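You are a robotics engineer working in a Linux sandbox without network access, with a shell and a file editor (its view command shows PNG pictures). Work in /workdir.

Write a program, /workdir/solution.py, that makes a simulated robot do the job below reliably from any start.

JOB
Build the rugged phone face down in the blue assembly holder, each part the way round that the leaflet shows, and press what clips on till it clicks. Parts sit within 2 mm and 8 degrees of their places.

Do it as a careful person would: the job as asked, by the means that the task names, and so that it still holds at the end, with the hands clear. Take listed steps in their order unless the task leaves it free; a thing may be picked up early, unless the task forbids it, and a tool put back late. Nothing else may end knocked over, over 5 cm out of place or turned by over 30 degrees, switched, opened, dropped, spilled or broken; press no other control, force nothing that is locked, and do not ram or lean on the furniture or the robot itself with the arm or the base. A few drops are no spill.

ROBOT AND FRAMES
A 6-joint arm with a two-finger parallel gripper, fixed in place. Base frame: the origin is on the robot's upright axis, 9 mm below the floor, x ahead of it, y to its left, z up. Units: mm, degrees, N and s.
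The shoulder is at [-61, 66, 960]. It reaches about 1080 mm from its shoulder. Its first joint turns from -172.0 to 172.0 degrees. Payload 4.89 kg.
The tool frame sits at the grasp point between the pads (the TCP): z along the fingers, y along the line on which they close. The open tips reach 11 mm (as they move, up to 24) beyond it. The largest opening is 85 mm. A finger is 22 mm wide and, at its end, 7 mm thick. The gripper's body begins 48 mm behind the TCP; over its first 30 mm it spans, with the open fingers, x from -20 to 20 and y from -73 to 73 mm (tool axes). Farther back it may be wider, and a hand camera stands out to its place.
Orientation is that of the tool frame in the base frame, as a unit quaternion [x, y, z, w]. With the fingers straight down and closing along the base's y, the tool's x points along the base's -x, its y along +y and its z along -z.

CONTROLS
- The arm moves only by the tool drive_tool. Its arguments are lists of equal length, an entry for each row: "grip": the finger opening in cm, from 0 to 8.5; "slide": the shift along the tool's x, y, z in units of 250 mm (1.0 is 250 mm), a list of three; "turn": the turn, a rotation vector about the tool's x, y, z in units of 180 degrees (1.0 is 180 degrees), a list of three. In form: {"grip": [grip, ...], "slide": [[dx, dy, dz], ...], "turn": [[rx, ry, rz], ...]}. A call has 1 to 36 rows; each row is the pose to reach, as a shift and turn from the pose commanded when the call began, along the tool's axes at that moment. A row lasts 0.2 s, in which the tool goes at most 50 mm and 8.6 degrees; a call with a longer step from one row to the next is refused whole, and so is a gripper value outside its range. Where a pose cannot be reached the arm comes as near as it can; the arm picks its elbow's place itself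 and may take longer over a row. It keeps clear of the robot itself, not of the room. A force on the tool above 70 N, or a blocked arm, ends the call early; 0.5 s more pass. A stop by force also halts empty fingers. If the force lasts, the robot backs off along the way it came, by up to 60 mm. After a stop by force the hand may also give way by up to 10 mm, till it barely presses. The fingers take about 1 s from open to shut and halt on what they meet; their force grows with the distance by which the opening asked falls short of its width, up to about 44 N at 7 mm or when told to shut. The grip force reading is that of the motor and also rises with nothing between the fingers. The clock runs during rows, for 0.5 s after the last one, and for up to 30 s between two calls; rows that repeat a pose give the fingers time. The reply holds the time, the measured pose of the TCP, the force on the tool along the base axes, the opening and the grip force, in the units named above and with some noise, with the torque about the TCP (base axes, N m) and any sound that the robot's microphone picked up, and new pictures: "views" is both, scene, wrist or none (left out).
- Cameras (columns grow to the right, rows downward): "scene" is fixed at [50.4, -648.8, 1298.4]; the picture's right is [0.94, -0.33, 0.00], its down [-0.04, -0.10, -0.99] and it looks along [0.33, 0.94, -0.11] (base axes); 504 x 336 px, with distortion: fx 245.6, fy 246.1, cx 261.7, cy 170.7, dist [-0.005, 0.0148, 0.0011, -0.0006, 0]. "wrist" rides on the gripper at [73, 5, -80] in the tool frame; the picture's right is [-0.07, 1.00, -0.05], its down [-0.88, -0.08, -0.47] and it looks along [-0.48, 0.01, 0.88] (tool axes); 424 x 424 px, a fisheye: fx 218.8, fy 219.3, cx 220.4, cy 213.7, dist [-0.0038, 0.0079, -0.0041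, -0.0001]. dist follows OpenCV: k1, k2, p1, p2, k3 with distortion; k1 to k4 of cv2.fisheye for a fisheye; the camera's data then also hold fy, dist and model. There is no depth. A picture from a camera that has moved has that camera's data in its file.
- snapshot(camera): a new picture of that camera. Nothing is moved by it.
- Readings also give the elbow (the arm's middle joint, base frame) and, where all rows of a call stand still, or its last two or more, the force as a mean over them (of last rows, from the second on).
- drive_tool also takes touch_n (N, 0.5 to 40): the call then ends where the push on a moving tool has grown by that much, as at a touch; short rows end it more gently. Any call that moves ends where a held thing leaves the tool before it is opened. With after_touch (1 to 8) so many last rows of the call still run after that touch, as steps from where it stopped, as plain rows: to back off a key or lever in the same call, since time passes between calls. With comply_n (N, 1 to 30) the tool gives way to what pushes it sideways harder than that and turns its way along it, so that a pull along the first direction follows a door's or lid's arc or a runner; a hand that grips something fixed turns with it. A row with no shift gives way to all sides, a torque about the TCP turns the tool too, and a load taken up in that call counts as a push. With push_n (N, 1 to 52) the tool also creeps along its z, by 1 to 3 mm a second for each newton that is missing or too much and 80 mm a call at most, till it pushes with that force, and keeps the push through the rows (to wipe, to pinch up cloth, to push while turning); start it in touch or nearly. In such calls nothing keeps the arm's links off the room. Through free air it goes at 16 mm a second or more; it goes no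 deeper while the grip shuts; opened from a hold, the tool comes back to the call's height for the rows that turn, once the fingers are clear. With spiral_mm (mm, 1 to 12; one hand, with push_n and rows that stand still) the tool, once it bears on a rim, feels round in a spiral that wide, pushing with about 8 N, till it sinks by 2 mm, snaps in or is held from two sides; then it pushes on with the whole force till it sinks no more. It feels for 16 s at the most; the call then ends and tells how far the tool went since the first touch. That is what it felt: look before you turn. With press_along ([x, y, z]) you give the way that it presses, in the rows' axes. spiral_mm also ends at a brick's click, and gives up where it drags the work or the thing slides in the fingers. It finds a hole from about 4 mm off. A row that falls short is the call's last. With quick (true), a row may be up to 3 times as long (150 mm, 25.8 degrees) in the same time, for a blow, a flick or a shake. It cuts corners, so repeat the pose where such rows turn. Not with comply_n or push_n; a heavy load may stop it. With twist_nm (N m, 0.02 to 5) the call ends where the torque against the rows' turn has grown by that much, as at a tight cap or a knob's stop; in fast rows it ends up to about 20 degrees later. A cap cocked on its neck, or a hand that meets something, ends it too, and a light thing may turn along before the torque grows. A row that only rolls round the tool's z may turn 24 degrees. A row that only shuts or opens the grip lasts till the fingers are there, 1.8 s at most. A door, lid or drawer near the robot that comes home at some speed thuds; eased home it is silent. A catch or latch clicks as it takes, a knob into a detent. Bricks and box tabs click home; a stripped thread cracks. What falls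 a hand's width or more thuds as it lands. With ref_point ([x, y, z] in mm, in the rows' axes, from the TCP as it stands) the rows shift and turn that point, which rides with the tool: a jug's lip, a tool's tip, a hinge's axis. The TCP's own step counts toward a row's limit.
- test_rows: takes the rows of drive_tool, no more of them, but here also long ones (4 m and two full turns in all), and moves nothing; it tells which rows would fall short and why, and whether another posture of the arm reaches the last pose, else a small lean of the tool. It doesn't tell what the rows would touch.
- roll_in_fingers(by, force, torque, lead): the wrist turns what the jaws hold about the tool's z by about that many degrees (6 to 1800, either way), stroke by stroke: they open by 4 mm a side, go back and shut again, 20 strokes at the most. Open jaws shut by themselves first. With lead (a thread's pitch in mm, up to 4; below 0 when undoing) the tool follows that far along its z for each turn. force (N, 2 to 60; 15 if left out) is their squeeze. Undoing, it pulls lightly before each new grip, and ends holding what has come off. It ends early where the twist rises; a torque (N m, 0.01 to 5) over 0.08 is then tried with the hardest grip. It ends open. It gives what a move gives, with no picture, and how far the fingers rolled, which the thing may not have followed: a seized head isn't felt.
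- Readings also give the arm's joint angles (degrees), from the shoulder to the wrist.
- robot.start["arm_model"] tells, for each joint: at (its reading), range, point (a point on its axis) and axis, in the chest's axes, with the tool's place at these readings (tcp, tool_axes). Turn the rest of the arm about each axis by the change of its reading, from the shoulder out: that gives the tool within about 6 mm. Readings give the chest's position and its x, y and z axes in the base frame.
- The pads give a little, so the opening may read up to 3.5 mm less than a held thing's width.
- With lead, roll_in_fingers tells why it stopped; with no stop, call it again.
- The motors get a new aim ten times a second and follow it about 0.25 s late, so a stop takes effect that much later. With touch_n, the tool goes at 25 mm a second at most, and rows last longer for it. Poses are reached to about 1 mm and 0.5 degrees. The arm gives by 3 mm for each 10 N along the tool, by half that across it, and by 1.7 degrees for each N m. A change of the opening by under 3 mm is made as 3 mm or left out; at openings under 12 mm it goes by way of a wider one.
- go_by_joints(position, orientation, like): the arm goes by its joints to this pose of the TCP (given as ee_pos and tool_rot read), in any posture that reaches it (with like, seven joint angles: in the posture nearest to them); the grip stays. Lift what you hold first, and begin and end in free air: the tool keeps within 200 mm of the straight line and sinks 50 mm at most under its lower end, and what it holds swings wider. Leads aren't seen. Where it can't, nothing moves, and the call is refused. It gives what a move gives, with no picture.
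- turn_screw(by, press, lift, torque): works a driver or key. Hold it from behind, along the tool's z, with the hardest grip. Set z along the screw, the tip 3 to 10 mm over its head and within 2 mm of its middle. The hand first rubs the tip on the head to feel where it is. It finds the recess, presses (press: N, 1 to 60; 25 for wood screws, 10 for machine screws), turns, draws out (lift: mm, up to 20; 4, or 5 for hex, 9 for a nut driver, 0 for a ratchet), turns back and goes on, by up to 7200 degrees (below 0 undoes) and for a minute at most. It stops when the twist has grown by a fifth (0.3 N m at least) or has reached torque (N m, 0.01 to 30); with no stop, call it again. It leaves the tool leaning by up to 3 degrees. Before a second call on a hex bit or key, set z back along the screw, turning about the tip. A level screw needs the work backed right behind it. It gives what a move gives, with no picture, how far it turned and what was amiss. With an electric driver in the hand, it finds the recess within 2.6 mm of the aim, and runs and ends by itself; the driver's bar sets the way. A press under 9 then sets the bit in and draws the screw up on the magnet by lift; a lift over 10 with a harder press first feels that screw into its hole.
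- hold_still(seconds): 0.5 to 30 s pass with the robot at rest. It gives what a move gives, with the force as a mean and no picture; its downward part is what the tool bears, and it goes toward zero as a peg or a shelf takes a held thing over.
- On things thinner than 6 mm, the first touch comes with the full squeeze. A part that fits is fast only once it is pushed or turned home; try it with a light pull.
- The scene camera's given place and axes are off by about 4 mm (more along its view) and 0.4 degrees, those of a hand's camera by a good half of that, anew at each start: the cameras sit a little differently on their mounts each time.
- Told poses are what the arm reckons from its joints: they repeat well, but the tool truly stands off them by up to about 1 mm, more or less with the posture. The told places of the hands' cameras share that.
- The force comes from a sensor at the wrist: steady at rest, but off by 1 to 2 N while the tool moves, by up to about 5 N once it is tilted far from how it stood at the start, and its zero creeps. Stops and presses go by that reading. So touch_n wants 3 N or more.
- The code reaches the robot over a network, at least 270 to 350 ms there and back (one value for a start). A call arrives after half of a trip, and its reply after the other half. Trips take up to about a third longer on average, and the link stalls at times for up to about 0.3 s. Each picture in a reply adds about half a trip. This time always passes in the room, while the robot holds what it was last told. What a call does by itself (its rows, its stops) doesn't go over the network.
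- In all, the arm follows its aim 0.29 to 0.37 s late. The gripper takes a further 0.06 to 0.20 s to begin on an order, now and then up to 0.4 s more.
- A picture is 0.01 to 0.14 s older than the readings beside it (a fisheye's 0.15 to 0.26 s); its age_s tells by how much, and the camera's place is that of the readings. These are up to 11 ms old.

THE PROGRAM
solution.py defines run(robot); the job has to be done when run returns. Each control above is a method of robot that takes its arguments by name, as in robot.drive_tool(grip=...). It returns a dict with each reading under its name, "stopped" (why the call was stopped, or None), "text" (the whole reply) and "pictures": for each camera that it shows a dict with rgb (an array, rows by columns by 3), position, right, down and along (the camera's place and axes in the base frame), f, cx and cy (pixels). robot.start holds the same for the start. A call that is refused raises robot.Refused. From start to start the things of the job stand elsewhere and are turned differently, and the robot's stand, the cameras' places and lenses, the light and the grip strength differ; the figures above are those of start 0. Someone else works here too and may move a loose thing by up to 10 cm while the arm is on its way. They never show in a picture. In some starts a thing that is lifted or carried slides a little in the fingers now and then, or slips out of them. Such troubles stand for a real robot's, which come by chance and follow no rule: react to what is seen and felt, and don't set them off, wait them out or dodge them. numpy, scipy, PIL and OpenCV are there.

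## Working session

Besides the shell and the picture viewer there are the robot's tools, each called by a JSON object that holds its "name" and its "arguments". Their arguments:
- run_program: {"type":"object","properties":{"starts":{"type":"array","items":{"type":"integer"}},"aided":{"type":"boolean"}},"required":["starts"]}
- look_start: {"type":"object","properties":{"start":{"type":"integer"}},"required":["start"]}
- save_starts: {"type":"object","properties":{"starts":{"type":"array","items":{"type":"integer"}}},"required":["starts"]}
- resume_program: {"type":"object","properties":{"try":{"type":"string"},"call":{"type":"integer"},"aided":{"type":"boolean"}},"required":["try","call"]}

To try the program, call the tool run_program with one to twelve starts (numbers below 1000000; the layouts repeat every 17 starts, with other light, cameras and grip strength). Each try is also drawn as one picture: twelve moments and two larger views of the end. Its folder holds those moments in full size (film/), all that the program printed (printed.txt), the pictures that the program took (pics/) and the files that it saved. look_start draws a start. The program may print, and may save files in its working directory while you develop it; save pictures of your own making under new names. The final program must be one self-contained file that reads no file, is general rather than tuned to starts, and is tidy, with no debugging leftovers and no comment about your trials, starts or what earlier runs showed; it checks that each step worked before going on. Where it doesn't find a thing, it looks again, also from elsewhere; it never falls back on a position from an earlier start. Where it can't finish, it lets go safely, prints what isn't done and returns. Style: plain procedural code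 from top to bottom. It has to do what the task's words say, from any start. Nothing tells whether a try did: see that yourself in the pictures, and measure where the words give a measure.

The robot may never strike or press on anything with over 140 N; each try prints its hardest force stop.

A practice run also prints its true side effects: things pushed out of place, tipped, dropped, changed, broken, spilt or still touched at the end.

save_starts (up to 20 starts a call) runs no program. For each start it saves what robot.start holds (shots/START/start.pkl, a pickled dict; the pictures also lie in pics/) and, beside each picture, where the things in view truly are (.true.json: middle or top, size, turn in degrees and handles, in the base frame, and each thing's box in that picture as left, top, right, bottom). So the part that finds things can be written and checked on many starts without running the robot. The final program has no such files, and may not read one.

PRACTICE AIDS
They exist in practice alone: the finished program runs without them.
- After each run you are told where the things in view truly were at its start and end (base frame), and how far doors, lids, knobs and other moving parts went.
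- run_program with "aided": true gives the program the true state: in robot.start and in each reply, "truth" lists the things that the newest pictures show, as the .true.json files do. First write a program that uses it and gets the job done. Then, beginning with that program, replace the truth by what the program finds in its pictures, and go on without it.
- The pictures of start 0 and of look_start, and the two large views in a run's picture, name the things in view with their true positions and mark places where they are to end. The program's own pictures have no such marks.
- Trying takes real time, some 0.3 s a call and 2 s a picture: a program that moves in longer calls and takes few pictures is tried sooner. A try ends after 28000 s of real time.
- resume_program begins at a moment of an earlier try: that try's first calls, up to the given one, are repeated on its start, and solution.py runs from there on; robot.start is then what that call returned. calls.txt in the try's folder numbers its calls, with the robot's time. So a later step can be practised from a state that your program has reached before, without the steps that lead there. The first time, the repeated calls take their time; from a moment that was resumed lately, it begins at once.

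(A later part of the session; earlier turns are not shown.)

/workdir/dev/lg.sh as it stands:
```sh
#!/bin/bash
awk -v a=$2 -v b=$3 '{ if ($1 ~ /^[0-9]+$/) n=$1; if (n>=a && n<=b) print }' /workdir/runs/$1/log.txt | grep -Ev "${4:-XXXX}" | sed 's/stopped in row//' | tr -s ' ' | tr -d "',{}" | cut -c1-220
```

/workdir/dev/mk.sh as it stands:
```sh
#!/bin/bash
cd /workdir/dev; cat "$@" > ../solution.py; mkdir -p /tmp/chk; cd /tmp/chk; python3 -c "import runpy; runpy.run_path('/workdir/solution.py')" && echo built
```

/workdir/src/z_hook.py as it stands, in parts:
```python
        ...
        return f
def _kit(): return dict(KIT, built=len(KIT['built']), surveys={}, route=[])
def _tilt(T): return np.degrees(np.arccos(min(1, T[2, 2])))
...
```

View /workdir/runs/046_start221/film.png

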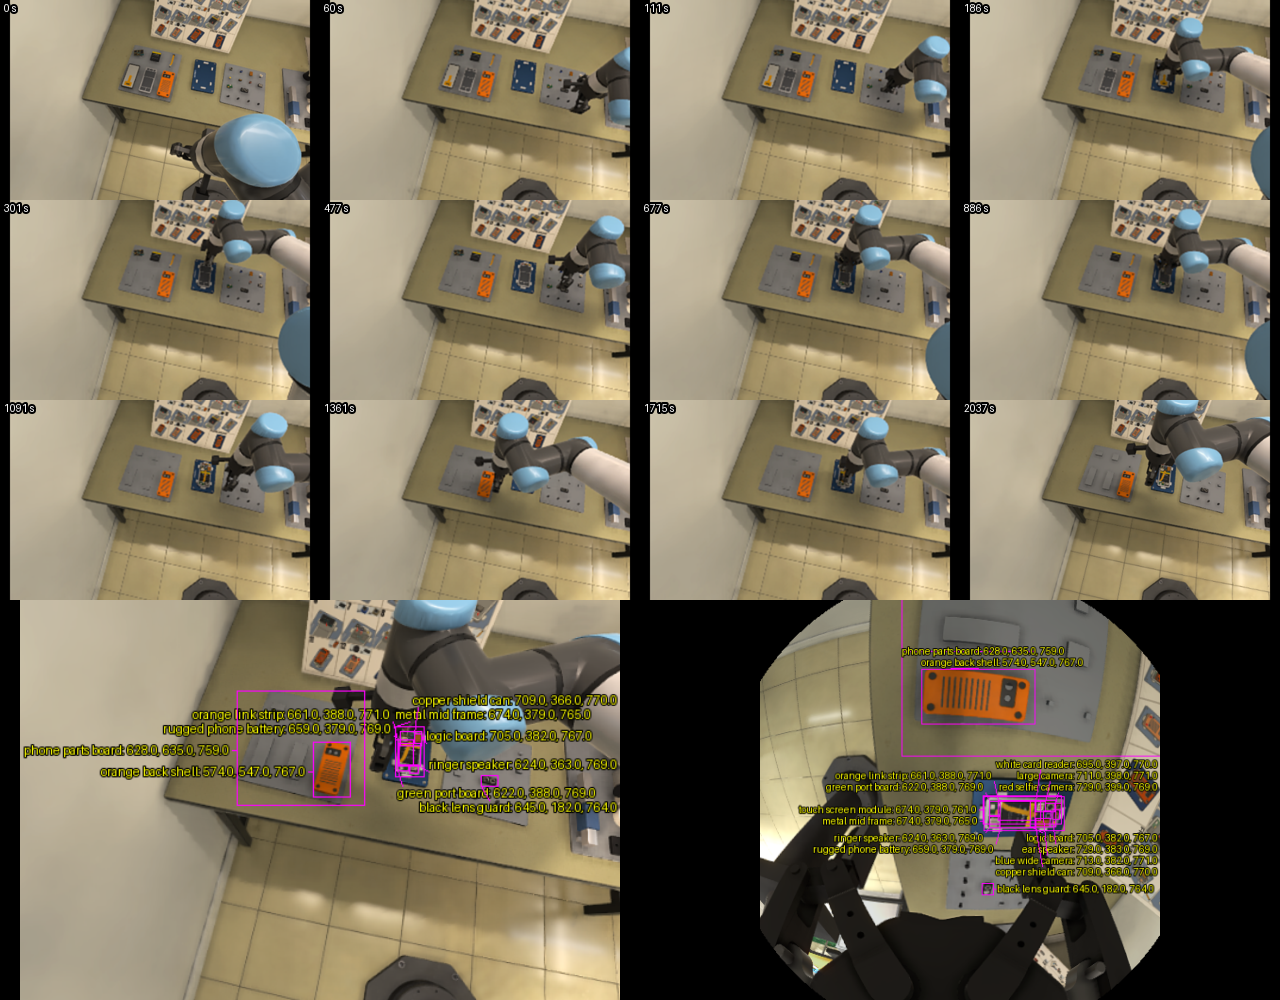

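```bash
cd /workdir && sed -i "s/surveys={}, route=\[\])$/surveys={}, route=[], outset=[])/" src/z_hook.py && grep -n "def _kit" src/z_hook.py; dev/lg.sh 046_start221 468 497; for d in runs/046*; do echo $d $(grep -E '^# link|NOTSTRAIGHT' $d/log.txt | tr '\n' ' '); done
```

```text
34:def _kit(): return dict(KIT, built=len(KIT['built']), surveys={}, route=[], outset=[])
468 seated/lies_flat 1020.4 [677.0 367.0 807.7] F [0.3 -0.1 -0.6] gap 0.0 0.0 34.0 
# STATE battery 468 wall 996 cpu 115
469 look_at_seat/look_over/travel 1023.0 [777.7 386.0 822.2] F [0.7 0.36 0.23] gap 85.0 85.2 0.1 
470 look_at_seat/look_over PIC
# fit1(0.07 0.69 0.00 y0.1) q0.84
# fit1(-0.13 0.15 0.00 y-0.0) q0.88
# board(0.10 0.35 -0.00 y0.4)
# @470 cands 1.02(36 170 3) 0.73(-123 143 3) 0.72(-125 190 3)
471 inspect/look_over/travel 1028.5 [786.2 547.8 820.8] F [0.37 0.11 0.4] gap 85.0 85.2 0.0 
472 inspect/look_over PIC
# spot 0.81
# fit1(-0.59 -0.09 0.00 y0.5) q0.93
# fit1(-2.44 0.32 0.00 y0.4) q0.39
# fit3(-0.06 -0.27 -1.74 y-0.0) q0.93
# fit1(0.06 0.22 0.00 y-0.0) q0.94
473 inspect 1031.9 [743.1 549.4 801.4] F [0.53 0.18 -0.32] gap 37.0 37.2 0.0 
474 inspect PIC
# fit1(-0.17 -0.34 0.00 y0.0) q0.91
# fit2(-0.09 -0.13 0.00 y0.1) q0.91
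# @474 plan (711.4 550.3 761.5 y-89.4) s-90 l0
475 pick 1034.2 touch_n: 4 [741.9 549.1 797.1] F [0.77 0.0 -0.01] gap 19.0 19.2 0.1 
476 pick 1036.3 touch_n: 4 [742.2 549.2 787.5] F [0.5 0.1 0.1] gap 19.0 19.2 0.0 
477 pick 1042.8 [742.2 549.2 787.5] F [0.64 -0.03 0.18] gap 6.0 12.0 19.2 
478 pick 1044.2 [742.3 548.7 800.0] F [0.6 -0.2 -0.2] gap 6.0 12.0 19.3 
# picked gap 12.0
479 place/carry/travel 1048.3 [691.8 379.9 801.3] F [0.67 0.28 -0.08] gap 6.0 12.0 19.4 
480 place PIC
# fit1(-0.16 0.04 0.00 y0.0) q0.29
# fit1(-0.20 -0.42 0.00 y-0.0) q0.81
481 place/settle 1051.5 [691.6 380.0 800.7] F [0.8 0.2 -0.1] gap 6.0 12.0 19.2 
482 place/settle 1053.4 [691.0 380.0 801.3] F [0.7 0.0 0.2] gap 6.0 12.0 19.4 
483 place 1056.1 touch_n: 3 [691.3 380.3 796.8] F [0.7 0.1 0.8] gap 6.0 12.0 19.5 8: TOUCH
484 place 1058.2 push_n: 1.5 [691.3 380.3 796.7] F [0.59 -0.03 1.95] gap 6.0 12.0 20.1 
485 place/let_go 1060.1 [691.2 380.7 796.7] F [0.43 1.07 2.73] gap 16.0 16.0 0.0 
486 place/let_go 1061.7 [691.2 380.3 811.4] F [0.8 0.1 -0.3] gap 16.0 16.4 0.1 
# @486 placed
487 seated/lies_straight/look_at_seat/look_over/travel 1063.8 [733.3 384.7 823.9] F [1.1 0.44 0.13] gap 85.0 84.8 0.0 
488 seated/lies_straight/look_at_seat/look_over PIC
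# fit1(-0.55 0.59 0.00 y-2.2) q0.68
# fit1(-0.36 2.66 0.00 y-1.3) q0.85
# fit1(-0.38 0.80 0.00 y-1.2) q0.88
# fit1(-0.37 -1.16 0.00 y-1.2) q0.88
# fit1(-0.38 -3.16 0.00 y-1.2) q0.88
# fit1(-0.23 -2.43 0.00 y-0.2) q0.60
# fit1(-0.23 -1.57 0.00 y-0.1) q0.56
# fit1(0.52 0.24 0.00 y-0.1) q0.85
# fit1(0.03 -0.07 0.00 y-0.1) q0.91
# link(-2.61 0.65 0.00 y-5.3)
489 seated/lies_straight 1069.8 [650.8 380.8 810.0] F [0.4 -0.06 -0.09] gap 0.0 0.0 31.6 
490 seated/lies_straight/touch 1071.1 [651.0 380.8 804.4] F [0.8 -0.2 0.1] gap 0.0 0.0 31.3 
491 seated/lies_straight/touch 1074.3 touch_n: 3 [651.0 380.2 796.4] F [0.6 -0.3 1.2] gap 0.0 0.0 31.8 11: TOUCH
# touch -0.05
492 seated/lies_straight 1077.0 push_n: 3 [651.2 377.1 796.1] F [0.17 1.85 3.11] gap 0.0 0.0 32.6 
493 seated/lies_straight 1078.4 [650.7 376.7 806.8] F [0.8 0.2 -0.4] gap 0.0 0.0 31.9 
494 seated/lies_straight/look_at_seat/look_over/travel 1080.7 [732.9 384.1 824.2] F [1.07 -0.03 0.16] gap 85.0 85.2 0.0 
495 seated/lies_straight/look_at_seat/look_over PIC
# fit1(-0.28 -0.23 0.00 y-1.1) q0.59
# fit1(-0.26 -2.08 0.00 y-1.4) q0.60
# fit1(-0.56 0.27 0.00 y1.7) q0.48
# fit1(-0.56 -1.56 0.00 y1.4) q0.52
# fit1(-0.57 -3.57 0.00 y1.6) q0.50
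# fit1(-0.58 -5.46 0.00 y1.7) q0.49
# fit1(-0.66 -6.20 0.00 y1.8) q0.44
# fit1(-0.33 0.46 0.00 y0.1) q0.80
# fit1(0.02 -0.01 0.00 y-0.1) q0.87
# link(2.52 -0.01 0.00 y174.6)
# NOTSTRAIGHT
496 retrieve/track_down/survey/look_down 1088.2 [661.1 306.8 868.4] F [0.7 0.2 0.1] gap 85.0 85.2 0.1 
497 retrieve/track_down/survey/look_down PIC
runs/046_start212 # link(0.16 0.41 0.00 y-0.4)
runs/046_start213 # link(-0.14 0.10 0.00 y-0.2)
runs/046_start214 # link(-0.30 0.31 0.00 y-0.4)
runs/046_start215 # link(-0.37 0.12 0.00 y-0.4)
runs/046_start216 # link(0.29 0.29 0.00 y0.5)
runs/046_start217 # link(0.51 0.30 0.00 y0.8)
runs/046_start218 # link(0.54 0.11 0.00 y1.3)
runs/046_start219 # link(0.38 0.30 0.00 y0.2)
runs/046_start220 # link(0.88 0.26 0.00 y1.1) # link(0.51 0.70 0.00 y1.2)
runs/046_start221 # link(-2.61 0.65 0.00 y-5.3) # link(2.52 -0.01 0.00 y174.6) # NOTSTRAIGHT
runs/046_start222 # link(-0.30 0.32 0.00 y-0.0)
runs/046_start223 # link(-0.00 0.17 0.00 y-0.5)
```

```bash
cd /workdir && cat dev/xs.sh src/x_link.py src/x_link2.py src/x_tmp.py dev/ed.py
```

```text
#!/bin/bash
# xs.sh state.pk file.py : dev build whose restore(robot, grip) loads that state
cd /workdir; python3 - "$1" "$2" <<'P'
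import base64,sys
b=base64.b64encode(open('/workdir/runs/'+sys.argv[1],'rb').read()).decode()
open('/workdir/src/x_tmp.py','w').write('''
def restore(robot, grip):
    K, C, A, _ = _pk.loads(__import__('base64').b64decode('%s')); KIT.update(K, built=STEPS[:K['built']]); CAMERA.update(C)
    note(robot.start); ARM.update(robot=Spy(robot), aim=ARM['at'], grip=grip, chest=A['chest']); DBG['rng'] = np.random.default_rng(0)
'''%b+open(sys.argv[2]).read())
P
src/mk.sh 99 0 x_tmp.py

def run(robot):
    K, C, _, _ = _pk.load(open('/workdir/runs/037_start208/state_468.pk', 'rb')); KIT.update(K, built=STEPS[:K['built']]); CAMERA.update(C)
    note(robot.start); ARM.update(robot=Spy(robot), aim=ARM['at'], grip=5.9, chest=np.array([0, 0, 960.]))
    step = STEPS[13]
    _wrap('realign', lambda r, v, base, held: base == 'logic' and print(_d(inv(seat(step)) @ held[0][1]), [(t['centre'], t['yaw'], t['tilt']) for t in v['truth'] if 'link' in t['name']]))
    let_go(Grasp((0, 0, 0), -90, 12))
    print(seated(step, -90), ARM['clicked'])
    M = seat(step) @ fingers_at(sized(1.55, -10, 5.2), -90, 0)
    go(raised(M, 12), grip=0, rest=5); touch(M, 6)
    go(ARM['aim'], shifted(ARM['aim'], (0, 2.5, 0)), stride=1, rest=3, push_n=3); go(raised(ARM['aim'], 12), stride=6)
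    print(lies_straight(step, -90))

def run(robot):
    K, C, _, _ = _pk.loads(__import__('base64').b64decode('gASVZhcAAAAAAAAofZQojAVzY2FsZZSMFm51bXB5Ll9jb3JlLm11bHRpYXJyYXmUjAZzY2FsYXKUk5SMBW51bXB5lIwFZHR5cGWUk5SMAmY4lImIh5RSlChLA4wBPJROTk5K/////0r/////SwB0lGJDCCzatraAo+8/lIaUUpSMBWJ1aWx0lEsNjAZsZXZlbHOUfZQoKEqS////Sn7///9LpYeUSpL///9KM////0ulh5RKkv///0ro/v//S6WHlEri////Sn7///9LpYeUSuL///9KM////0ulh5RK4v///0ro/v//S6WHlEsySn7///9LpYeUSzJKM////0ulh5RLMkro/v//S6WHlHSUXZRoAowMX3JlY29uc3RydWN0lJOUaAWMB25kYXJyYXmUk5RLAIWUQwFilIeUUpQoSwFLBEsEhpRoColDgFI20aS988K/1zZT7bSl7z8AAAAAAAAAACzJfUBCBYNA1zZT7bSl779UNtGkvfPCvwAAAAAAAAAAky+RvbusZEAAAAAAAAAAAAAAAAAAAAAA/P//////7z9LEqzYEUaHQAAAAAAAAAAAAAAAAAAAAAAAAAAAAAAAAAAAAAAAAPA/lHSUYmEoStj///9LlkvSh5RK2P///0vXS9KHlErY////TRgBS9KHlErY////TVQBS9KHlHSUXZRoH2ghSwCFlGgjh5RSlChLAUsESwSGlGgKiUOAa0I3t1Sdrz9JfsBBXvDvPwAAAAAAAAAA+6PiEbGFgUBGfsBBXvDvv2lCN7dUna8/AAAAAAAAAAAmr0gxRvyEQAAAAAAAAAAAAAAAAAAAAAABAAAAAADwP4yvr+XCPodAAAAAAAAAAAAAAAAAAAAAAAAAAAAAAAAAAAAAAAAA8D+UdJRiYXWMB3N1cnZleXOUfZSMBXJvdXRllF2UjAZob2xkZXKUaB9oIUsAhZRoI4eUUpQoSwFLBEsEhpRoColDgA0NB5609Yk/OO/9g1f/7z8AAAAAAAAAANEkP/cu9oVAM+/9g1f/778GDQeetPWJPwAAAAAAAAAAs0hHGQh0dkAAAAAAAAAAAAAAAAAAAAAA8f//////7z9jZmZmZiaHQAAAAAAAAAAAAAAAAAAAAAAAAAAAAAAAAAAAAAAAAPA/lHSUYowGbGF5b3V0lGgfaCFLAIWUaCOHlFKUKEsBSwRLBIaUaAqJQ4AaxJYFv4/Cv4mIuvNoqe8/AAAAAAAAAAAegwLjyAGDQIeIuvNoqe+/HMSWBb+Pwr8AAAAAAAAAAFNHdHWjqWRAAAAAAAAAAAAAAAAAAAAAAPj//////+8/SxKs2BFGh0AAAAAAAAAAAAAAAAAAAAAAAAAAAAAAAAAAAAAAAADwP5R0lGKMBXNwYXJllGgfaCFLAIWUaCOHlFKUKEsBSwRLBIaUaAqJQ4CwEa5eDauvP1wQ0KlQ8O8/AAAAAAAAAACmxHDtF7GBQFsQ0KlQ8O+/sRGuXg2rrz8AAAAAAAAAADA5XSzBS4JAAAAAAAAAAAAAAAAAAAAAAP7//////+8/jK+v5cI+h0AAAAAAAAAAAAAAAAAAAAAAAAAAAAAAAAAAAAAAAADwP5R0lGKMBnNjcmVlbpRoH2ghSwCFlGgjh5RSlChLAUsESwSGlGgKiUOADQ0HnrT1iT847/2DV//vPwAAAAAAAAAA0SQ/9y72hUAz7/2DV//vvwYNB5609Yk/AAAAAAAAAACzSEcZCHR2QAAAAAAAAAAAAAAAAAAAAADx///////vP2NmZmZmJodAAAAAAAAAAAAAAAAAAAAAAAAAAAAAAAAAAAAAAAAA8D+UdJRijAVmcmFtZZRoH2ghSwCFlGgjh5RSlChLAUsESwSGlGgKiUOAS5kmCHSOhT/yjZnTi//vPwAAAAAAAAAAzW3yF9v2hUDtjZnTi//vv0mZJgh0joU/AAAAAAAAAACvCstxQXJ2QAAAAAAAAAAAAAAAAAAAAADx///////vPzgdHecJRodAAAAAAAAAAAAAAAAAAAAAAAAAAAAAAAAAAAAAAAAA8D+UdJRijANlYXKUaB9oIUsAhZRoI4eUUpQoSwFLBEsEhpRoColDgJNZvWTlDIg/CPPOY2//7z8AAAAAAAAAAHpk8GqksYdADPPOY2//77+IWb1k5QyIPwAAAAAAAAAAkKvDRvJ7dkAAAAAAAAAAAAAAAAAAAAAA9f//////7z+64kiBWV+HQAAAAAAAAAAAAAAAAAAAAAAAAAAAAAAAAAAAAAAAAPA/lHSUYowGc2VsZmll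lGgfaCFLAIWUaCOHlFKUKEsBSwRLBIaUaAqJQ4ABEqCYb1qNPyMj3JUo/+8/AAAAAAAAAACA0h6/IrSHQCQj3JUo/++/9hGgmG9ajT8AAAAAAAAAAHr63K4lfndAAAAAAAAAAAAAAAAAAAAAAPX//////+8/ueJIgVlfh0AAAAAAAAAAAAAAAAAAAAAAAAAAAAAAAAAAAAAAAADwP5R0lGKMBW1vdG9ylGgfaCFLAIWUaCOHlFKUKEsBSwRLBIaUaAqJQ4C6sE14q/iEP9o7LQyS/+8/AAAAAAAAAAB1QY8en7iHQNc7LQyS/++/sbBNeKv4hD8AAAAAAAAAAC1gFDlngXVAAAAAAAAAAAAAAAAAAAAAAPf//////+8/t+JIgVlfh0AAAAAAAAAAAAAAAAAAAAAAAAAAAAAAAAAAAAAAAADwP5R0lGKMBHBvcnSUaB9oIUsAhZRoI4eUUpQoSwFLBEsEhpRoColDgP3Bo1JZ6Iw/rfa6Ey//7z8AAAAAAAAAALgFrt/dZoRAqva6Ey//77/zwaNSWeiMPwAAAAAAAAAAOLt1gSAdd0AAAAAAAAAAAAAAAAAAAAAA8///////7z+24kiBWV+HQAAAAAAAAAAAAAAAAAAAAAAAAAAAAAAAAAAAAAAAAPA/lHSUYowGcmluZ2VylGgfaCFLAIWUaCOHlFKUKEsBSwRLBIaUaAqJQ4CET/21g1+CPzmPBpur/+8/AAAAAAAAAADSblnMYGqEQDaPBpur/++/e0/9tYNfgj8AAAAAAAAAANlU6gTijXVAAAAAAAAAAAAAAAAAAAAAAPP//////+8/tuJIgVlfh0AAAAAAAAAAAAAAAAAAAAAAAAAAAAAAAAAAAAAAAADwP5R0lGKMBWxvZ2ljlGgfaCFLAIWUaCOHlFKUKEsBSwRLBIaUaAqJQ4DtrxstXMyDP+mENQGe/+8/AAAAAAAAAACDoz+6G+6GQOiENQGe/++/6q8bLVzMgz8AAAAAAAAAAMgA1J2adHZAAAAAAAAAAAAAAAAAAAAAAPD//////+8/seJIgVlfh0AAAAAAAAAAAAAAAAAAAAAAAAAAAAAAAAAAAAAAAADwP5R0lGKMBWxhcmdllGgfaCFLAIWUaCOHlFKUKEsBSwRLBIaUaAqJQ4D6NDquBgSOP3H6fsAe/+8/AAAAAAAAAAA4QOrwSjKHQG/6fsAe/++/9jQ6rgYEjj8AAAAAAAAAAHX+mrzSdXdAAAAAAAAAAAAAAAAAAAAAAPL//////+8/dMVeTgFsh0AAAAAAAAAAAAAAAAAAAAAAAAAAAAAAAAAAAAAAAADwP5R0lGKMBHdpZGWUaB9oIUsAhZRoI4eUUpQoSwFLBEsEhpRoColDgORJ7z8+UYk/7YVywF//7z8AAAAAAAAAAE0qm+QHMYdA7IVywF//77/lSe8/PlGJPwAAAAAAAAAAjgVpzthxdkAAAAAAAAAAAAAAAAAAAAAA8v//////7z9xxV5OAWyHQAAAAAAAAAAAAAAAAAAAAAAAAAAAAAAAAAAAAAAAAPA/lHSUYowGcmVhZGVylGgfaCFLAIWUaCOHlFKUKEsBSwRLBIaUaAqJQ4DirxWdrmCPPwHjmdgJ/+8/AAAAAAAAAADn5KO9WaqGQALjmdgJ/++/5a8Vna5gjz8AAAAAAAAAAN9nPfovZ3dAAAAAAAAAAAAAAAAAAAAAAPL//////+8/cMVeTgFsh0AAAAAAAAAAAAAAAAAAAAAAAAAAAAAAAAAAAAAAAADwP5R0lGKMBnNoaWVsZJRoH2ghSwCFlGgjh5RSlChLAUsESwSGlGgKiUOA7pLqer6HhD8UFuOflv/vPwAAAAAAAAAANMd3zCAJh0AUFuOflv/vv+yS6nq+h4Q/AAAAAAAAAAChfnSOJnZ1QAAAAAAAAAAAAAAAAAAAAADx///////vP2/FXk4BbIdAAAAAAAAAAAAAAAAAAAAAAAAAAAAAAAAAAAAAAAAA8D+UdJRijAdiYXR0ZXJ5lGgfaCFLAIWUaCOHlFKUKEsBSwRLBIaUaAqJQ4BLmSYIdI6FP/KNmdOL/+8/AAAAAAAAAAA+BHdnIIiFQO2NmdOL/++/SZkmCHSOhT8AAAAAAAAAAHN/xq3sb3ZAAAAAAAAAAAAAAAAAAAAAAPH//////+8/s+JIgVlfh0AAAAAAAAAAAAAAAAAAAAAAAAAAAAAAAAAAAAAAAADwP5R0lGJ1fZQojANmaXiUaB9oIUsAhZRoI4eUUpQoSwFLBEsEhpRoColDgMohzCC7/+8/qKhBxu0zb78G31bp9kx9v0uy+UPmhPG/oTtyl80Hbz9vAD/Q5//vP2aFkPIEMGi/hWkCX8B0BkCPHGqmq1h9P32ZQHv99mc/zlwpM8H/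7z+b5FQ+0rfTPwAAAAAAAAAAAAAAAAAAAAAAAAAAAAAAAAAAAAAAAPA/lHSUYowGbW91bnRzlF2UKGgfaCFLAIWUaCOHlFKUKEsBSwRLBIaUaAqJQ4BLI+R13au0vwquNRFXYO2/+8YsyBDZ2L+8s8ClZgJTQAXbHCsj4u8/t3oNa9DItb9cafXvT6F4vwAAPIWPUP8/agZWK60tnL8Sh4wk1cnYv43OBxE3fe0/wMOrZyRlVcAAAAAAAAAAAAAAAAAAAAAAAAAAAAAAAAAAAAAAAADwP5R0lGJoH2ghSwCFlGgjh5RSlChLAUsESwSGlGgKiUOApcsMDi3Es79avp2KNGXtv2sHrO3Szdi//OTlSGEhU0BL9uezNuTvP+92kenFC7W/Z0BJKE4/br8ARHk5Ulj4P9I6nh9EJ52/il4S/fS82L9lFLNJrn/tP/B2aD/yeFXAAAAAAAAAAAAAAAAAAAAAAAAAAAAAAAAAAAAAAAAA8D+UdJRiaB9oIUsAhZRoI4eUUpQoSwFLBEsEhpRoColDgOnpMoHO4bO/AaBavwRn7b9pLWUsvcPYvxhQ7JL4GlNADPhoGvvj7z961fzBQyG1vwXJ01ELg3C/ANbgh/GK8z8zi+s/aumcvwVEEEYvs9i/adFKhcmB7T+oG9welXJVwAAAAAAAAAAAAAAAAAAAAAAAAAAAAAAAAAAAAAAAAPA/lHSUYmgfaCFLAIWUaCOHlFKUKEsBSwRLBIaUaAqJQ4BfHKTs8aWzv1kP778SaO2/AEhEKbfB2L90SdgqkhRTQD8UYZKF5O8/KxZJmlXutL/WDPUZR8NsvwDEeBzxivs/EPrSbRoVnb/wuARG37DYv0MKhKY6gu0/uODY2YtyVcAAAAAAAAAAAAAAAAAAAAAAAAAAAAAAAAAAAAAAAADwP5R0lGJoH2ghSwCFlGgjh5RSlChLAUsESwSGlGgKiUOAM+UUSbgjtL+TSe2K+mHtvz0cIrtN2Ni/ZNTmjJs0U0CPRTXeWuPvP03Ccn5lW7W/vghscLDpcr8AIvbTvhr9PyYSWMNl0py/ZC721gPI2L/MDQoJcX3tP/gMRZocclXAAAAAAAAAAAAAAAAAAAAAAAAAAAAAAAAAAAAAAAAA8D+UdJRiaB9oIUsAhZRoI4eUUpQoSwFLBEsEhpRoColDgOBAYhmjJbS/dU5x5etj7b9maiAMAs/YvzgCo0jQGlNAC1ksqGLj7z98WHbK51e1v+qNUw5Aj3O/AIl0gLAWAECTzs1WRpqcvxf6SjP7vti/5RtOIWR/7T+Y0ntpYoVVwAAAAAAAAAAAAAAAAAAAAAAAAAAAAAAAAAAAAAAAAPA/lHSUYmgfaCFLAIWUaCOHlFKUKEsBSwRLBIaUaAqJQ4BfmODN73G0v5kxAEQWZu2//LIU4NPA2L+IB1214QtTQMCGIAq64u8/n4LozGOTtb+37GGI68F2vwA2M/qWePY/BsDUPAYnnL9PbVsfdLHYv0Ad8DtVgu0/aE7S+K55VcAAAAAAAAAAAAAAAAAAAAAAAAAAAAAAAAAAAAAAAADwP5R0lGJoH2ghSwCFlGgjh5RSlChLAUsESwSGlGgKiUOAnfPjo2/ys783h7/A+mDtvxEnGsiC39i/FHKs3gxCU0B4mAlh+OPvP4qd8W88H7W/qkIttXMLdL8A7aTsYMH7P2te1ZUiPJy/s9fVnfjP2L/HK18t6XvtPzALknfCXlXAAAAAAAAAAAAAAAAAAAAAAAAAAAAAAAAAAAAAAAAA8D+UdJRiaB9oIUsAhZRoI4eUUpQoSwFLBEsEhpRoColDgF+3QpJQHbS/UNi62hRl7b8hPB1E7snYvzAZby5yGFNAQ8x82J3j7z/hjn1TpD+1vz8QXUhqu3W/AGczNqyn+T+lIgnqAu6bv73pGhDGuti/sC4lNm+A7T8g7DcGVHNVwAAAAAAAAAAAAAAAAAAAAAAAAAAAAAAAAAAAAAAAAPA/lHSUYmgfaCFLAIWUaCOHlFKUKEsBSwRLBIaUaAqJQ4BawJpN0p6zv+seW6zeZ+2/chRK8gjD2L8wRHcTkRRTQEBnt7HD5O8/mfPHpo/UtL8iljA2WRpxv5wjE8YQpfU/K+jYi+hOnL/L0jT8M7PYv4dOn/ztge0/uOPr6QppVcAAAAAAAAAAAAAAAAAAAAAAAAAAAAAAAAAAAAAAAADwP5R0lGJoH2ghSwCFlGgjh5RSlChLAUsESwSGlGgKiUOAtSAGDgjns7+BOPWw02Xtv2k3txAiydi/2BR+e7AWU0Dz0YzIKeTvP32bxDz7C7W/qsHxmI+jdL8A5Bvs5yz5PyWTqHQS3Zu/gQ+Hf/252L8NFEc+nYDtP9A9i1AtX1XAAAAAAAAAAAAAAAAAAAAAAAAA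AAAAAAAAAAAAAAAA8D+UdJRiaB9oIUsAhZRoI4eUUpQoSwFLBEsEhpRoColDgJOduCldTrS/MM99imVn7b+xdgMQb7zYv0y3LcPJMFNApg2lGgzj7z887TgdkXa1v3zGVtvdNnW/ACI+MwmN/D8NeX+SDk+cvx7Hs8XIrNi/bT58nkWD7T/Y+kfuuWZVwAAAAAAAAAAAAAAAAAAAAAAAAAAAAAAAAAAAAAAAAPA/lHSUYmWMBW1vdW50lGgfaCFLAIWUaCOHlFKUKEsBSwRLBIaUaAqJQ4BIvRVHlwy0v1xdoAz9ZO2/bLve6jfL2L9VDoyMwx1TQOQojNap4+8/OCaz9Wk9tb/g54uNQ2Jzv3iQiC/2Rfo/iNTU9lV2nL/qFQfdVbvYv4iNYoAwgO0/ZR+ThR5vVcAAAAAAAAAAAAAAAAAAAAAAAAAAAAAAAAAAAAAAAADwP5R0lGKMBGNhc3SUaB9oIUsAhZRoI4eUUpQoSwFLA4WUaAeMAmY0lImIh5RSlChLA2gLTk5OSv////9K/////0sAdJRiiUMMGW6HP9Arej8A+HY/lHSUYnV9lCiMA2FpbZRoH2ghSwCFlGgjh5RSlChLAUsESwSGlGgKiUOAJHbMjIj/77/rDd4/u9uFv5YUe89r/ik8I7zhe90PhkDoDd4/u9uFvyF2zIyI/+8/1gHUgnynqDtoy1odQbR1QFvy38YeEiw8drNPE/VatDv2///////vv/uD1ebhrohAAAAAAAAAAAAAAAAAAAAAAAAAAAAAAAAAAAAAAAAA8D+UdJRijARncmlwlEcAAAAAAAAAAIwFY2hlc3SUaB9oIUsAhZRoI4eUUpQoSwFLA4WUaAqJQxiamZmZmZm5v5qZmZmZmbm/MzMzMzP/jUCUdJRidU3UAXSULg==')); KIT.update(K, built=STEPS[:K['built']]); CAMERA.update(C)
    note(robot.start); ARM.update(robot=Spy(robot), aim=ARM['at'], grip=5.9, chest=np.array([0, 0, 960.]))
    step = STEPS[13]
    _wrap('realign', lambda r, v, base, held: base == 'logic' and print(_d(inv(seat(step)) @ held[0][1]), [(t['centre'], t['yaw'], t['tilt']) for t in v['truth'] if 'link' in t['name']]))
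    look(); let_go(Grasp((0, 0, 0), -90, 12))
    print(seated(step, -90), ARM['clicked'])
    M = seat(step) @ fingers_at(sized(1.55, -10, 5.2), -90, 0)
    go(raised(M, 12), grip=0, rest=5); touch(M, 6)
    go(ARM['aim'], shifted(ARM['aim'], (0, 2.5, 0)), stride=1, rest=3, push_n=3); go(raised(ARM['aim'], 12), stride=6)
    print(lies_straight(step, -90))

def restore(robot, grip):
    K, C, A, _ = _pk.loads(__import__('base64').b64decode('gASVZhcAAAAAAAAofZQojAVzY2FsZZSMFm51bXB5Ll9jb3JlLm11bHRpYXJyYXmUjAZzY2FsYXKUk5SMBW51bXB5lIwFZHR5cGWUk5SMAmY4lImIh5RSlChLA4wBPJROTk5K/////0r/////SwB0lGJDCCzatraAo+8/lIaUUpSMBWJ1aWx0lEsNjAZsZXZlbHOUfZQoKEqS////Sn7///9LpYeUSpL///9KM////0ulh5RKkv///0ro/v//S6WHlEri////Sn7///9LpYeUSuL///9KM////0ulh5RK4v///0ro/v//S6WHlEsySn7///9LpYeUSzJKM////0ulh5RLMkro/v//S6WHlHSUXZRoAowMX3JlY29uc3RydWN0lJOUaAWMB25kYXJyYXmUk5RLAIWUQwFilIeUUpQoSwFLBEsEhpRoColDgFI20aS988K/1zZT7bSl7z8AAAAAAAAAACzJfUBCBYNA1zZT7bSl779UNtGkvfPCvwAAAAAAAAAAky+RvbusZEAAAAAAAAAAAAAAAAAAAAAA/P//////7z9LEqzYEUaHQAAAAAAAAAAAAAAAAAAAAAAAAAAAAAAAAAAAAAAAAPA/lHSUYmEoStj///9LlkvSh5RK2P///0vXS9KHlErY////TRgBS9KHlErY////TVQBS9KHlHSUXZRoH2ghSwCFlGgjh5RSlChLAUsESwSGlGgKiUOAa0I3t1Sdrz9JfsBBXvDvPwAAAAAAAAAA+6PiEbGFgUBGfsBBXvDvv2lCN7dUna8/AAAAAAAAAAAmr0gxRvyEQAAAAAAAAAAAAAAAAAAAAAABAAAAAADwP4yvr+XCPodAAAAAAAAAAAAAAAAAAAAAAAAAAAAAAAAAAAAAAAAA8D+UdJRiYXWMB3N1cnZleXOUfZSMBXJvdXRllF2UjAZob2xkZXKUaB9oIUsAhZRoI4eUUpQoSwFLBEsEhpRoColDgA0NB5609Yk/OO/9g1f/7z8AAAAAAAAAANEkP/cu9oVAM+/9g1f/778GDQeetPWJPwAAAAAAAAAAs0hHGQh0dkAAAAAAAAAAAAAAAAAAAAAA8f//////7z9jZmZmZiaHQAAAAAAAAAAAAAAAAAAAAAAAAAAAAAAAAAAAAAAAAPA/lHSUYowGbGF5b3V0lGgfaCFLAIWUaCOHlFKUKEsBSwRLBIaUaAqJQ4AaxJYFv4/Cv4mIuvNoqe8/AAAAAAAAAAAegwLjyAGDQIeIuvNoqe+/HMSWBb+Pwr8AAAAAAAAAAFNHdHWjqWRAAAAAAAAAAAAAAAAAAAAAAPj//////+8/SxKs2BFGh0AAAAAAAAAAAAAAAAAAAAAAAAAAAAAAAAAAAAAAAADwP5R0lGKMBXNwYXJllGgfaCFLAIWUaCOHlFKUKEsBSwRLBIaUaAqJQ4CwEa5eDauvP1wQ0KlQ8O8/AAAAAAAAAACmxHDtF7GBQFsQ0KlQ8O+/sRGuXg2rrz8AAAAAAAAAADA5XSzBS4JAAAAAAAAAAAAAAAAAAAAAAP7//////+8/jK+v5cI+h0AAAAAAAAAAAAAAAAAAAAAAAAAAAAAAAAAAAAAAAADwP5R0lGKMBnNjcmVlbpRoH2ghSwCFlGgjh5RSlChLAUsESwSGlGgKiUOADQ0HnrT1iT847/2DV//vPwAAAAAAAAAA0SQ/9y72hUAz7/2DV//vvwYNB5609Yk/AAAAAAAAAACzSEcZCHR2QAAAAAAAAAAAAAAAAAAAAADx///////vP2NmZmZmJodAAAAAAAAAAAAAAAAAAAAAAAAAAAAAAAAAAAAAAAAA8D+UdJRijAVmcmFtZZRoH2ghSwCFlGgjh5RSlChLAUsESwSGlGgKiUOAS5kmCHSOhT/yjZnTi//vPwAAAAAAAAAAzW3yF9v2hUDtjZnTi//vv0mZJgh0joU/AAAAAAAAAA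CvCstxQXJ2QAAAAAAAAAAAAAAAAAAAAADx///////vPzgdHecJRodAAAAAAAAAAAAAAAAAAAAAAAAAAAAAAAAAAAAAAAAA8D+UdJRijANlYXKUaB9oIUsAhZRoI4eUUpQoSwFLBEsEhpRoColDgJNZvWTlDIg/CPPOY2//7z8AAAAAAAAAAHpk8GqksYdADPPOY2//77+IWb1k5QyIPwAAAAAAAAAAkKvDRvJ7dkAAAAAAAAAAAAAAAAAAAAAA9f//////7z+64kiBWV+HQAAAAAAAAAAAAAAAAAAAAAAAAAAAAAAAAAAAAAAAAPA/lHSUYowGc2VsZmlllGgfaCFLAIWUaCOHlFKUKEsBSwRLBIaUaAqJQ4ABEqCYb1qNPyMj3JUo/+8/AAAAAAAAAACA0h6/IrSHQCQj3JUo/++/9hGgmG9ajT8AAAAAAAAAAHr63K4lfndAAAAAAAAAAAAAAAAAAAAAAPX//////+8/ueJIgVlfh0AAAAAAAAAAAAAAAAAAAAAAAAAAAAAAAAAAAAAAAADwP5R0lGKMBW1vdG9ylGgfaCFLAIWUaCOHlFKUKEsBSwRLBIaUaAqJQ4C6sE14q/iEP9o7LQyS/+8/AAAAAAAAAAB1QY8en7iHQNc7LQyS/++/sbBNeKv4hD8AAAAAAAAAAC1gFDlngXVAAAAAAAAAAAAAAAAAAAAAAPf//////+8/t+JIgVlfh0AAAAAAAAAAAAAAAAAAAAAAAAAAAAAAAAAAAAAAAADwP5R0lGKMBHBvcnSUaB9oIUsAhZRoI4eUUpQoSwFLBEsEhpRoColDgP3Bo1JZ6Iw/rfa6Ey//7z8AAAAAAAAAALgFrt/dZoRAqva6Ey//77/zwaNSWeiMPwAAAAAAAAAAOLt1gSAdd0AAAAAAAAAAAAAAAAAAAAAA8///////7z+24kiBWV+HQAAAAAAAAAAAAAAAAAAAAAAAAAAAAAAAAAAAAAAAAPA/lHSUYowGcmluZ2VylGgfaCFLAIWUaCOHlFKUKEsBSwRLBIaUaAqJQ4CET/21g1+CPzmPBpur/+8/AAAAAAAAAADSblnMYGqEQDaPBpur/++/e0/9tYNfgj8AAAAAAAAAANlU6gTijXVAAAAAAAAAAAAAAAAAAAAAAPP//////+8/tuJIgVlfh0AAAAAAAAAAAAAAAAAAAAAAAAAAAAAAAAAAAAAAAADwP5R0lGKMBWxvZ2ljlGgfaCFLAIWUaCOHlFKUKEsBSwRLBIaUaAqJQ4DtrxstXMyDP+mENQGe/+8/AAAAAAAAAACDoz+6G+6GQOiENQGe/++/6q8bLVzMgz8AAAAAAAAAAMgA1J2adHZAAAAAAAAAAAAAAAAAAAAAAPD//////+8/seJIgVlfh0AAAAAAAAAAAAAAAAAAAAAAAAAAAAAAAAAAAAAAAADwP5R0lGKMBWxhcmdllGgfaCFLAIWUaCOHlFKUKEsBSwRLBIaUaAqJQ4D6NDquBgSOP3H6fsAe/+8/AAAAAAAAAAA4QOrwSjKHQG/6fsAe/++/9jQ6rgYEjj8AAAAAAAAAAHX+mrzSdXdAAAAAAAAAAAAAAAAAAAAAAPL//////+8/dMVeTgFsh0AAAAAAAAAAAAAAAAAAAAAAAAAAAAAAAAAAAAAAAADwP5R0lGKMBHdpZGWUaB9oIUsAhZRoI4eUUpQoSwFLBEsEhpRoColDgORJ7z8+UYk/7YVywF//7z8AAAAAAAAAAE0qm+QHMYdA7IVywF//77/lSe8/PlGJPwAAAAAAAAAAjgVpzthxdkAAAAAAAAAAAAAAAAAAAAAA8v//////7z9xxV5OAWyHQAAAAAAAAAAAAAAAAAAAAAAAAAAAAAAAAAAAAAAAAPA/lHSUYowGcmVhZGVylGgfaCFLAIWUaCOHlFKUKEsBSwRLBIaUaAqJQ4DirxWdrmCPPwHjmdgJ/+8/AAAAAAAAAADn5KO9WaqGQALjmdgJ/++/5a8Vna5gjz8AAAAAAAAAAN9nPfovZ3dAAAAAAAAAAAAAAAAAAAAAAPL//////+8/cMVeTgFsh0AAAAAAAAAAAAAAAAAAAAAAAAAAAAAAAAAAAAAAAADwP5R0lGKMBnNoaWVsZJRoH2ghSwCFlGgjh5RSlChLAUsESwSGlGgKiUOA7pLqer6HhD8UFuOflv/vPwAAAAAAAAAANMd3zCAJh0AUFuOflv/vv+yS6nq+h4Q/AAAAAAAAAAChfnSOJnZ1QAAAAAAAAAAAAAAAAAAAAADx///////vP2/FXk4BbIdAAAAAAAAAAAAAAAAAAAAAAAAAAAAAAAAAAAAAAAAA8D+UdJRijAdiYXR0ZXJ5lGgfaCFLAIWUaCOHlFKUKEsBSwRLBIaUaAqJQ4BLmSYIdI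6FP/KNmdOL/+8/AAAAAAAAAAA+BHdnIIiFQO2NmdOL/++/SZkmCHSOhT8AAAAAAAAAAHN/xq3sb3ZAAAAAAAAAAAAAAAAAAAAAAPH//////+8/s+JIgVlfh0AAAAAAAAAAAAAAAAAAAAAAAAAAAAAAAAAAAAAAAADwP5R0lGJ1fZQojANmaXiUaB9oIUsAhZRoI4eUUpQoSwFLBEsEhpRoColDgMohzCC7/+8/qKhBxu0zb78G31bp9kx9v0uy+UPmhPG/oTtyl80Hbz9vAD/Q5//vP2aFkPIEMGi/hWkCX8B0BkCPHGqmq1h9P32ZQHv99mc/zlwpM8H/7z+b5FQ+0rfTPwAAAAAAAAAAAAAAAAAAAAAAAAAAAAAAAAAAAAAAAPA/lHSUYowGbW91bnRzlF2UKGgfaCFLAIWUaCOHlFKUKEsBSwRLBIaUaAqJQ4BLI+R13au0vwquNRFXYO2/+8YsyBDZ2L+8s8ClZgJTQAXbHCsj4u8/t3oNa9DItb9cafXvT6F4vwAAPIWPUP8/agZWK60tnL8Sh4wk1cnYv43OBxE3fe0/wMOrZyRlVcAAAAAAAAAAAAAAAAAAAAAAAAAAAAAAAAAAAAAAAADwP5R0lGJoH2ghSwCFlGgjh5RSlChLAUsESwSGlGgKiUOApcsMDi3Es79avp2KNGXtv2sHrO3Szdi//OTlSGEhU0BL9uezNuTvP+92kenFC7W/Z0BJKE4/br8ARHk5Ulj4P9I6nh9EJ52/il4S/fS82L9lFLNJrn/tP/B2aD/yeFXAAAAAAAAAAAAAAAAAAAAAAAAAAAAAAAAAAAAAAAAA8D+UdJRiaB9oIUsAhZRoI4eUUpQoSwFLBEsEhpRoColDgOnpMoHO4bO/AaBavwRn7b9pLWUsvcPYvxhQ7JL4GlNADPhoGvvj7z961fzBQyG1vwXJ01ELg3C/ANbgh/GK8z8zi+s/aumcvwVEEEYvs9i/adFKhcmB7T+oG9welXJVwAAAAAAAAAAAAAAAAAAAAAAAAAAAAAAAAAAAAAAAAPA/lHSUYmgfaCFLAIWUaCOHlFKUKEsBSwRLBIaUaAqJQ4BfHKTs8aWzv1kP778SaO2/AEhEKbfB2L90SdgqkhRTQD8UYZKF5O8/KxZJmlXutL/WDPUZR8NsvwDEeBzxivs/EPrSbRoVnb/wuARG37DYv0MKhKY6gu0/uODY2YtyVcAAAAAAAAAAAAAAAAAAAAAAAAAAAAAAAAAAAAAAAADwP5R0lGJoH2ghSwCFlGgjh5RSlChLAUsESwSGlGgKiUOAM+UUSbgjtL+TSe2K+mHtvz0cIrtN2Ni/ZNTmjJs0U0CPRTXeWuPvP03Ccn5lW7W/vghscLDpcr8AIvbTvhr9PyYSWMNl0py/ZC721gPI2L/MDQoJcX3tP/gMRZocclXAAAAAAAAAAAAAAAAAAAAAAAAAAAAAAAAAAAAAAAAA8D+UdJRiaB9oIUsAhZRoI4eUUpQoSwFLBEsEhpRoColDgOBAYhmjJbS/dU5x5etj7b9maiAMAs/YvzgCo0jQGlNAC1ksqGLj7z98WHbK51e1v+qNUw5Aj3O/AIl0gLAWAECTzs1WRpqcvxf6SjP7vti/5RtOIWR/7T+Y0ntpYoVVwAAAAAAAAAAAAAAAAAAAAAAAAAAAAAAAAAAAAAAAAPA/lHSUYmgfaCFLAIWUaCOHlFKUKEsBSwRLBIaUaAqJQ4BfmODN73G0v5kxAEQWZu2//LIU4NPA2L+IB1214QtTQMCGIAq64u8/n4LozGOTtb+37GGI68F2vwA2M/qWePY/BsDUPAYnnL9PbVsfdLHYv0Ad8DtVgu0/aE7S+K55VcAAAAAAAAAAAAAAAAAAAAAAAAAAAAAAAAAAAAAAAADwP5R0lGJoH2ghSwCFlGgjh5RSlChLAUsESwSGlGgKiUOAnfPjo2/ys783h7/A+mDtvxEnGsiC39i/FHKs3gxCU0B4mAlh+OPvP4qd8W88H7W/qkIttXMLdL8A7aTsYMH7P2te1ZUiPJy/s9fVnfjP2L/HK18t6XvtPzALknfCXlXAAAAAAAAAAAAAAAAAAAAAAAAAAAAAAAAAAAAAAAAA8D+UdJRiaB9oIUsAhZRoI4eUUpQoSwFLBEsEhpRoColDgF+3QpJQHbS/UNi62hRl7b8hPB1E7snYvzAZby5yGFNAQ8x82J3j7z/hjn1TpD+1vz8QXUhqu3W/AGczNqyn+T+lIgnqAu6bv73pGhDGuti/sC4lNm+A7T8g7DcGVHNVwAAAAAAAAAAAAAAAAAAAAAAAAAAAAAAAAAAAAAAAAPA/lHSUYmgfaCFLAIWUaCOHlFKUKEsBSwRLBIaUaAqJQ4BawJpN0p6zv+seW6zeZ+2/chRK8gjD2L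8wRHcTkRRTQEBnt7HD5O8/mfPHpo/UtL8iljA2WRpxv5wjE8YQpfU/K+jYi+hOnL/L0jT8M7PYv4dOn/ztge0/uOPr6QppVcAAAAAAAAAAAAAAAAAAAAAAAAAAAAAAAAAAAAAAAADwP5R0lGJoH2ghSwCFlGgjh5RSlChLAUsESwSGlGgKiUOAtSAGDgjns7+BOPWw02Xtv2k3txAiydi/2BR+e7AWU0Dz0YzIKeTvP32bxDz7C7W/qsHxmI+jdL8A5Bvs5yz5PyWTqHQS3Zu/gQ+Hf/252L8NFEc+nYDtP9A9i1AtX1XAAAAAAAAAAAAAAAAAAAAAAAAAAAAAAAAAAAAAAAAA8D+UdJRiaB9oIUsAhZRoI4eUUpQoSwFLBEsEhpRoColDgJOduCldTrS/MM99imVn7b+xdgMQb7zYv0y3LcPJMFNApg2lGgzj7z887TgdkXa1v3zGVtvdNnW/ACI+MwmN/D8NeX+SDk+cvx7Hs8XIrNi/bT58nkWD7T/Y+kfuuWZVwAAAAAAAAAAAAAAAAAAAAAAAAAAAAAAAAAAAAAAAAPA/lHSUYmWMBW1vdW50lGgfaCFLAIWUaCOHlFKUKEsBSwRLBIaUaAqJQ4BIvRVHlwy0v1xdoAz9ZO2/bLve6jfL2L9VDoyMwx1TQOQojNap4+8/OCaz9Wk9tb/g54uNQ2Jzv3iQiC/2Rfo/iNTU9lV2nL/qFQfdVbvYv4iNYoAwgO0/ZR+ThR5vVcAAAAAAAAAAAAAAAAAAAAAAAAAAAAAAAAAAAAAAAADwP5R0lGKMBGNhc3SUaB9oIUsAhZRoI4eUUpQoSwFLA4WUaAeMAmY0lImIh5RSlChLA2gLTk5OSv////9K/////0sAdJRiiUMMGW6HP9Arej8A+HY/lHSUYnV9lCiMA2FpbZRoH2ghSwCFlGgjh5RSlChLAUsESwSGlGgKiUOAJHbMjIj/77/rDd4/u9uFv5YUe89r/ik8I7zhe90PhkDoDd4/u9uFvyF2zIyI/+8/1gHUgnynqDtoy1odQbR1QFvy38YeEiw8drNPE/VatDv2///////vv/uD1ebhrohAAAAAAAAAAAAAAAAAAAAAAAAAAAAAAAAAAAAAAAAA8D+UdJRijARncmlwlEcAAAAAAAAAAIwFY2hlc3SUaB9oIUsAhZRoI4eUUpQoSwFLA4WUaAqJQxiamZmZmZm5v5qZmZmZmbm/MzMzMzP/jUCUdJRidU3UAXSULg==')); KIT.update(K, built=STEPS[:K['built']]); CAMERA.update(C)
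    note(robot.start); ARM.update(robot=Spy(robot), aim=ARM['at'], grip=grip, chest=A['chest']); DBG['rng'] = np.random.default_rng(0)
def run(robot):
    restore(robot, 5.9); step = STEPS[13]; KIT['outset'] = []
    let_go(Grasp((0, 0, 0), -90, 12))
    try: print(seated(step, -90) or install(step, seat(step), None))
    except Exception as e:
        import traceback; print('CRASH', repr(e)[:150], [(f.name, f.lineno) for f in traceback.extract_tb(e.__traceback__)][-4:])
import re
def sub(f,a,b):
    f='/workdir/src/'+f; s=open(f).read(); assert s.count(a)>=1,(f,a); open(f,'w').write(s.replace(a,b))
def func(f,name,new):
    f='/workdir/src/'+f; s=open(f).read(); m=re.search(r'^def %s\(.*?(?=\n\n\n(def|@)|\n\n# ---|\Z)'%name,s,re.S|re.M); assert m,name
    open(f,'w').write(s[:m.start()]+new.strip('\n')+('\n' if m.end()==len(s) else '')+s[m.end():])
```

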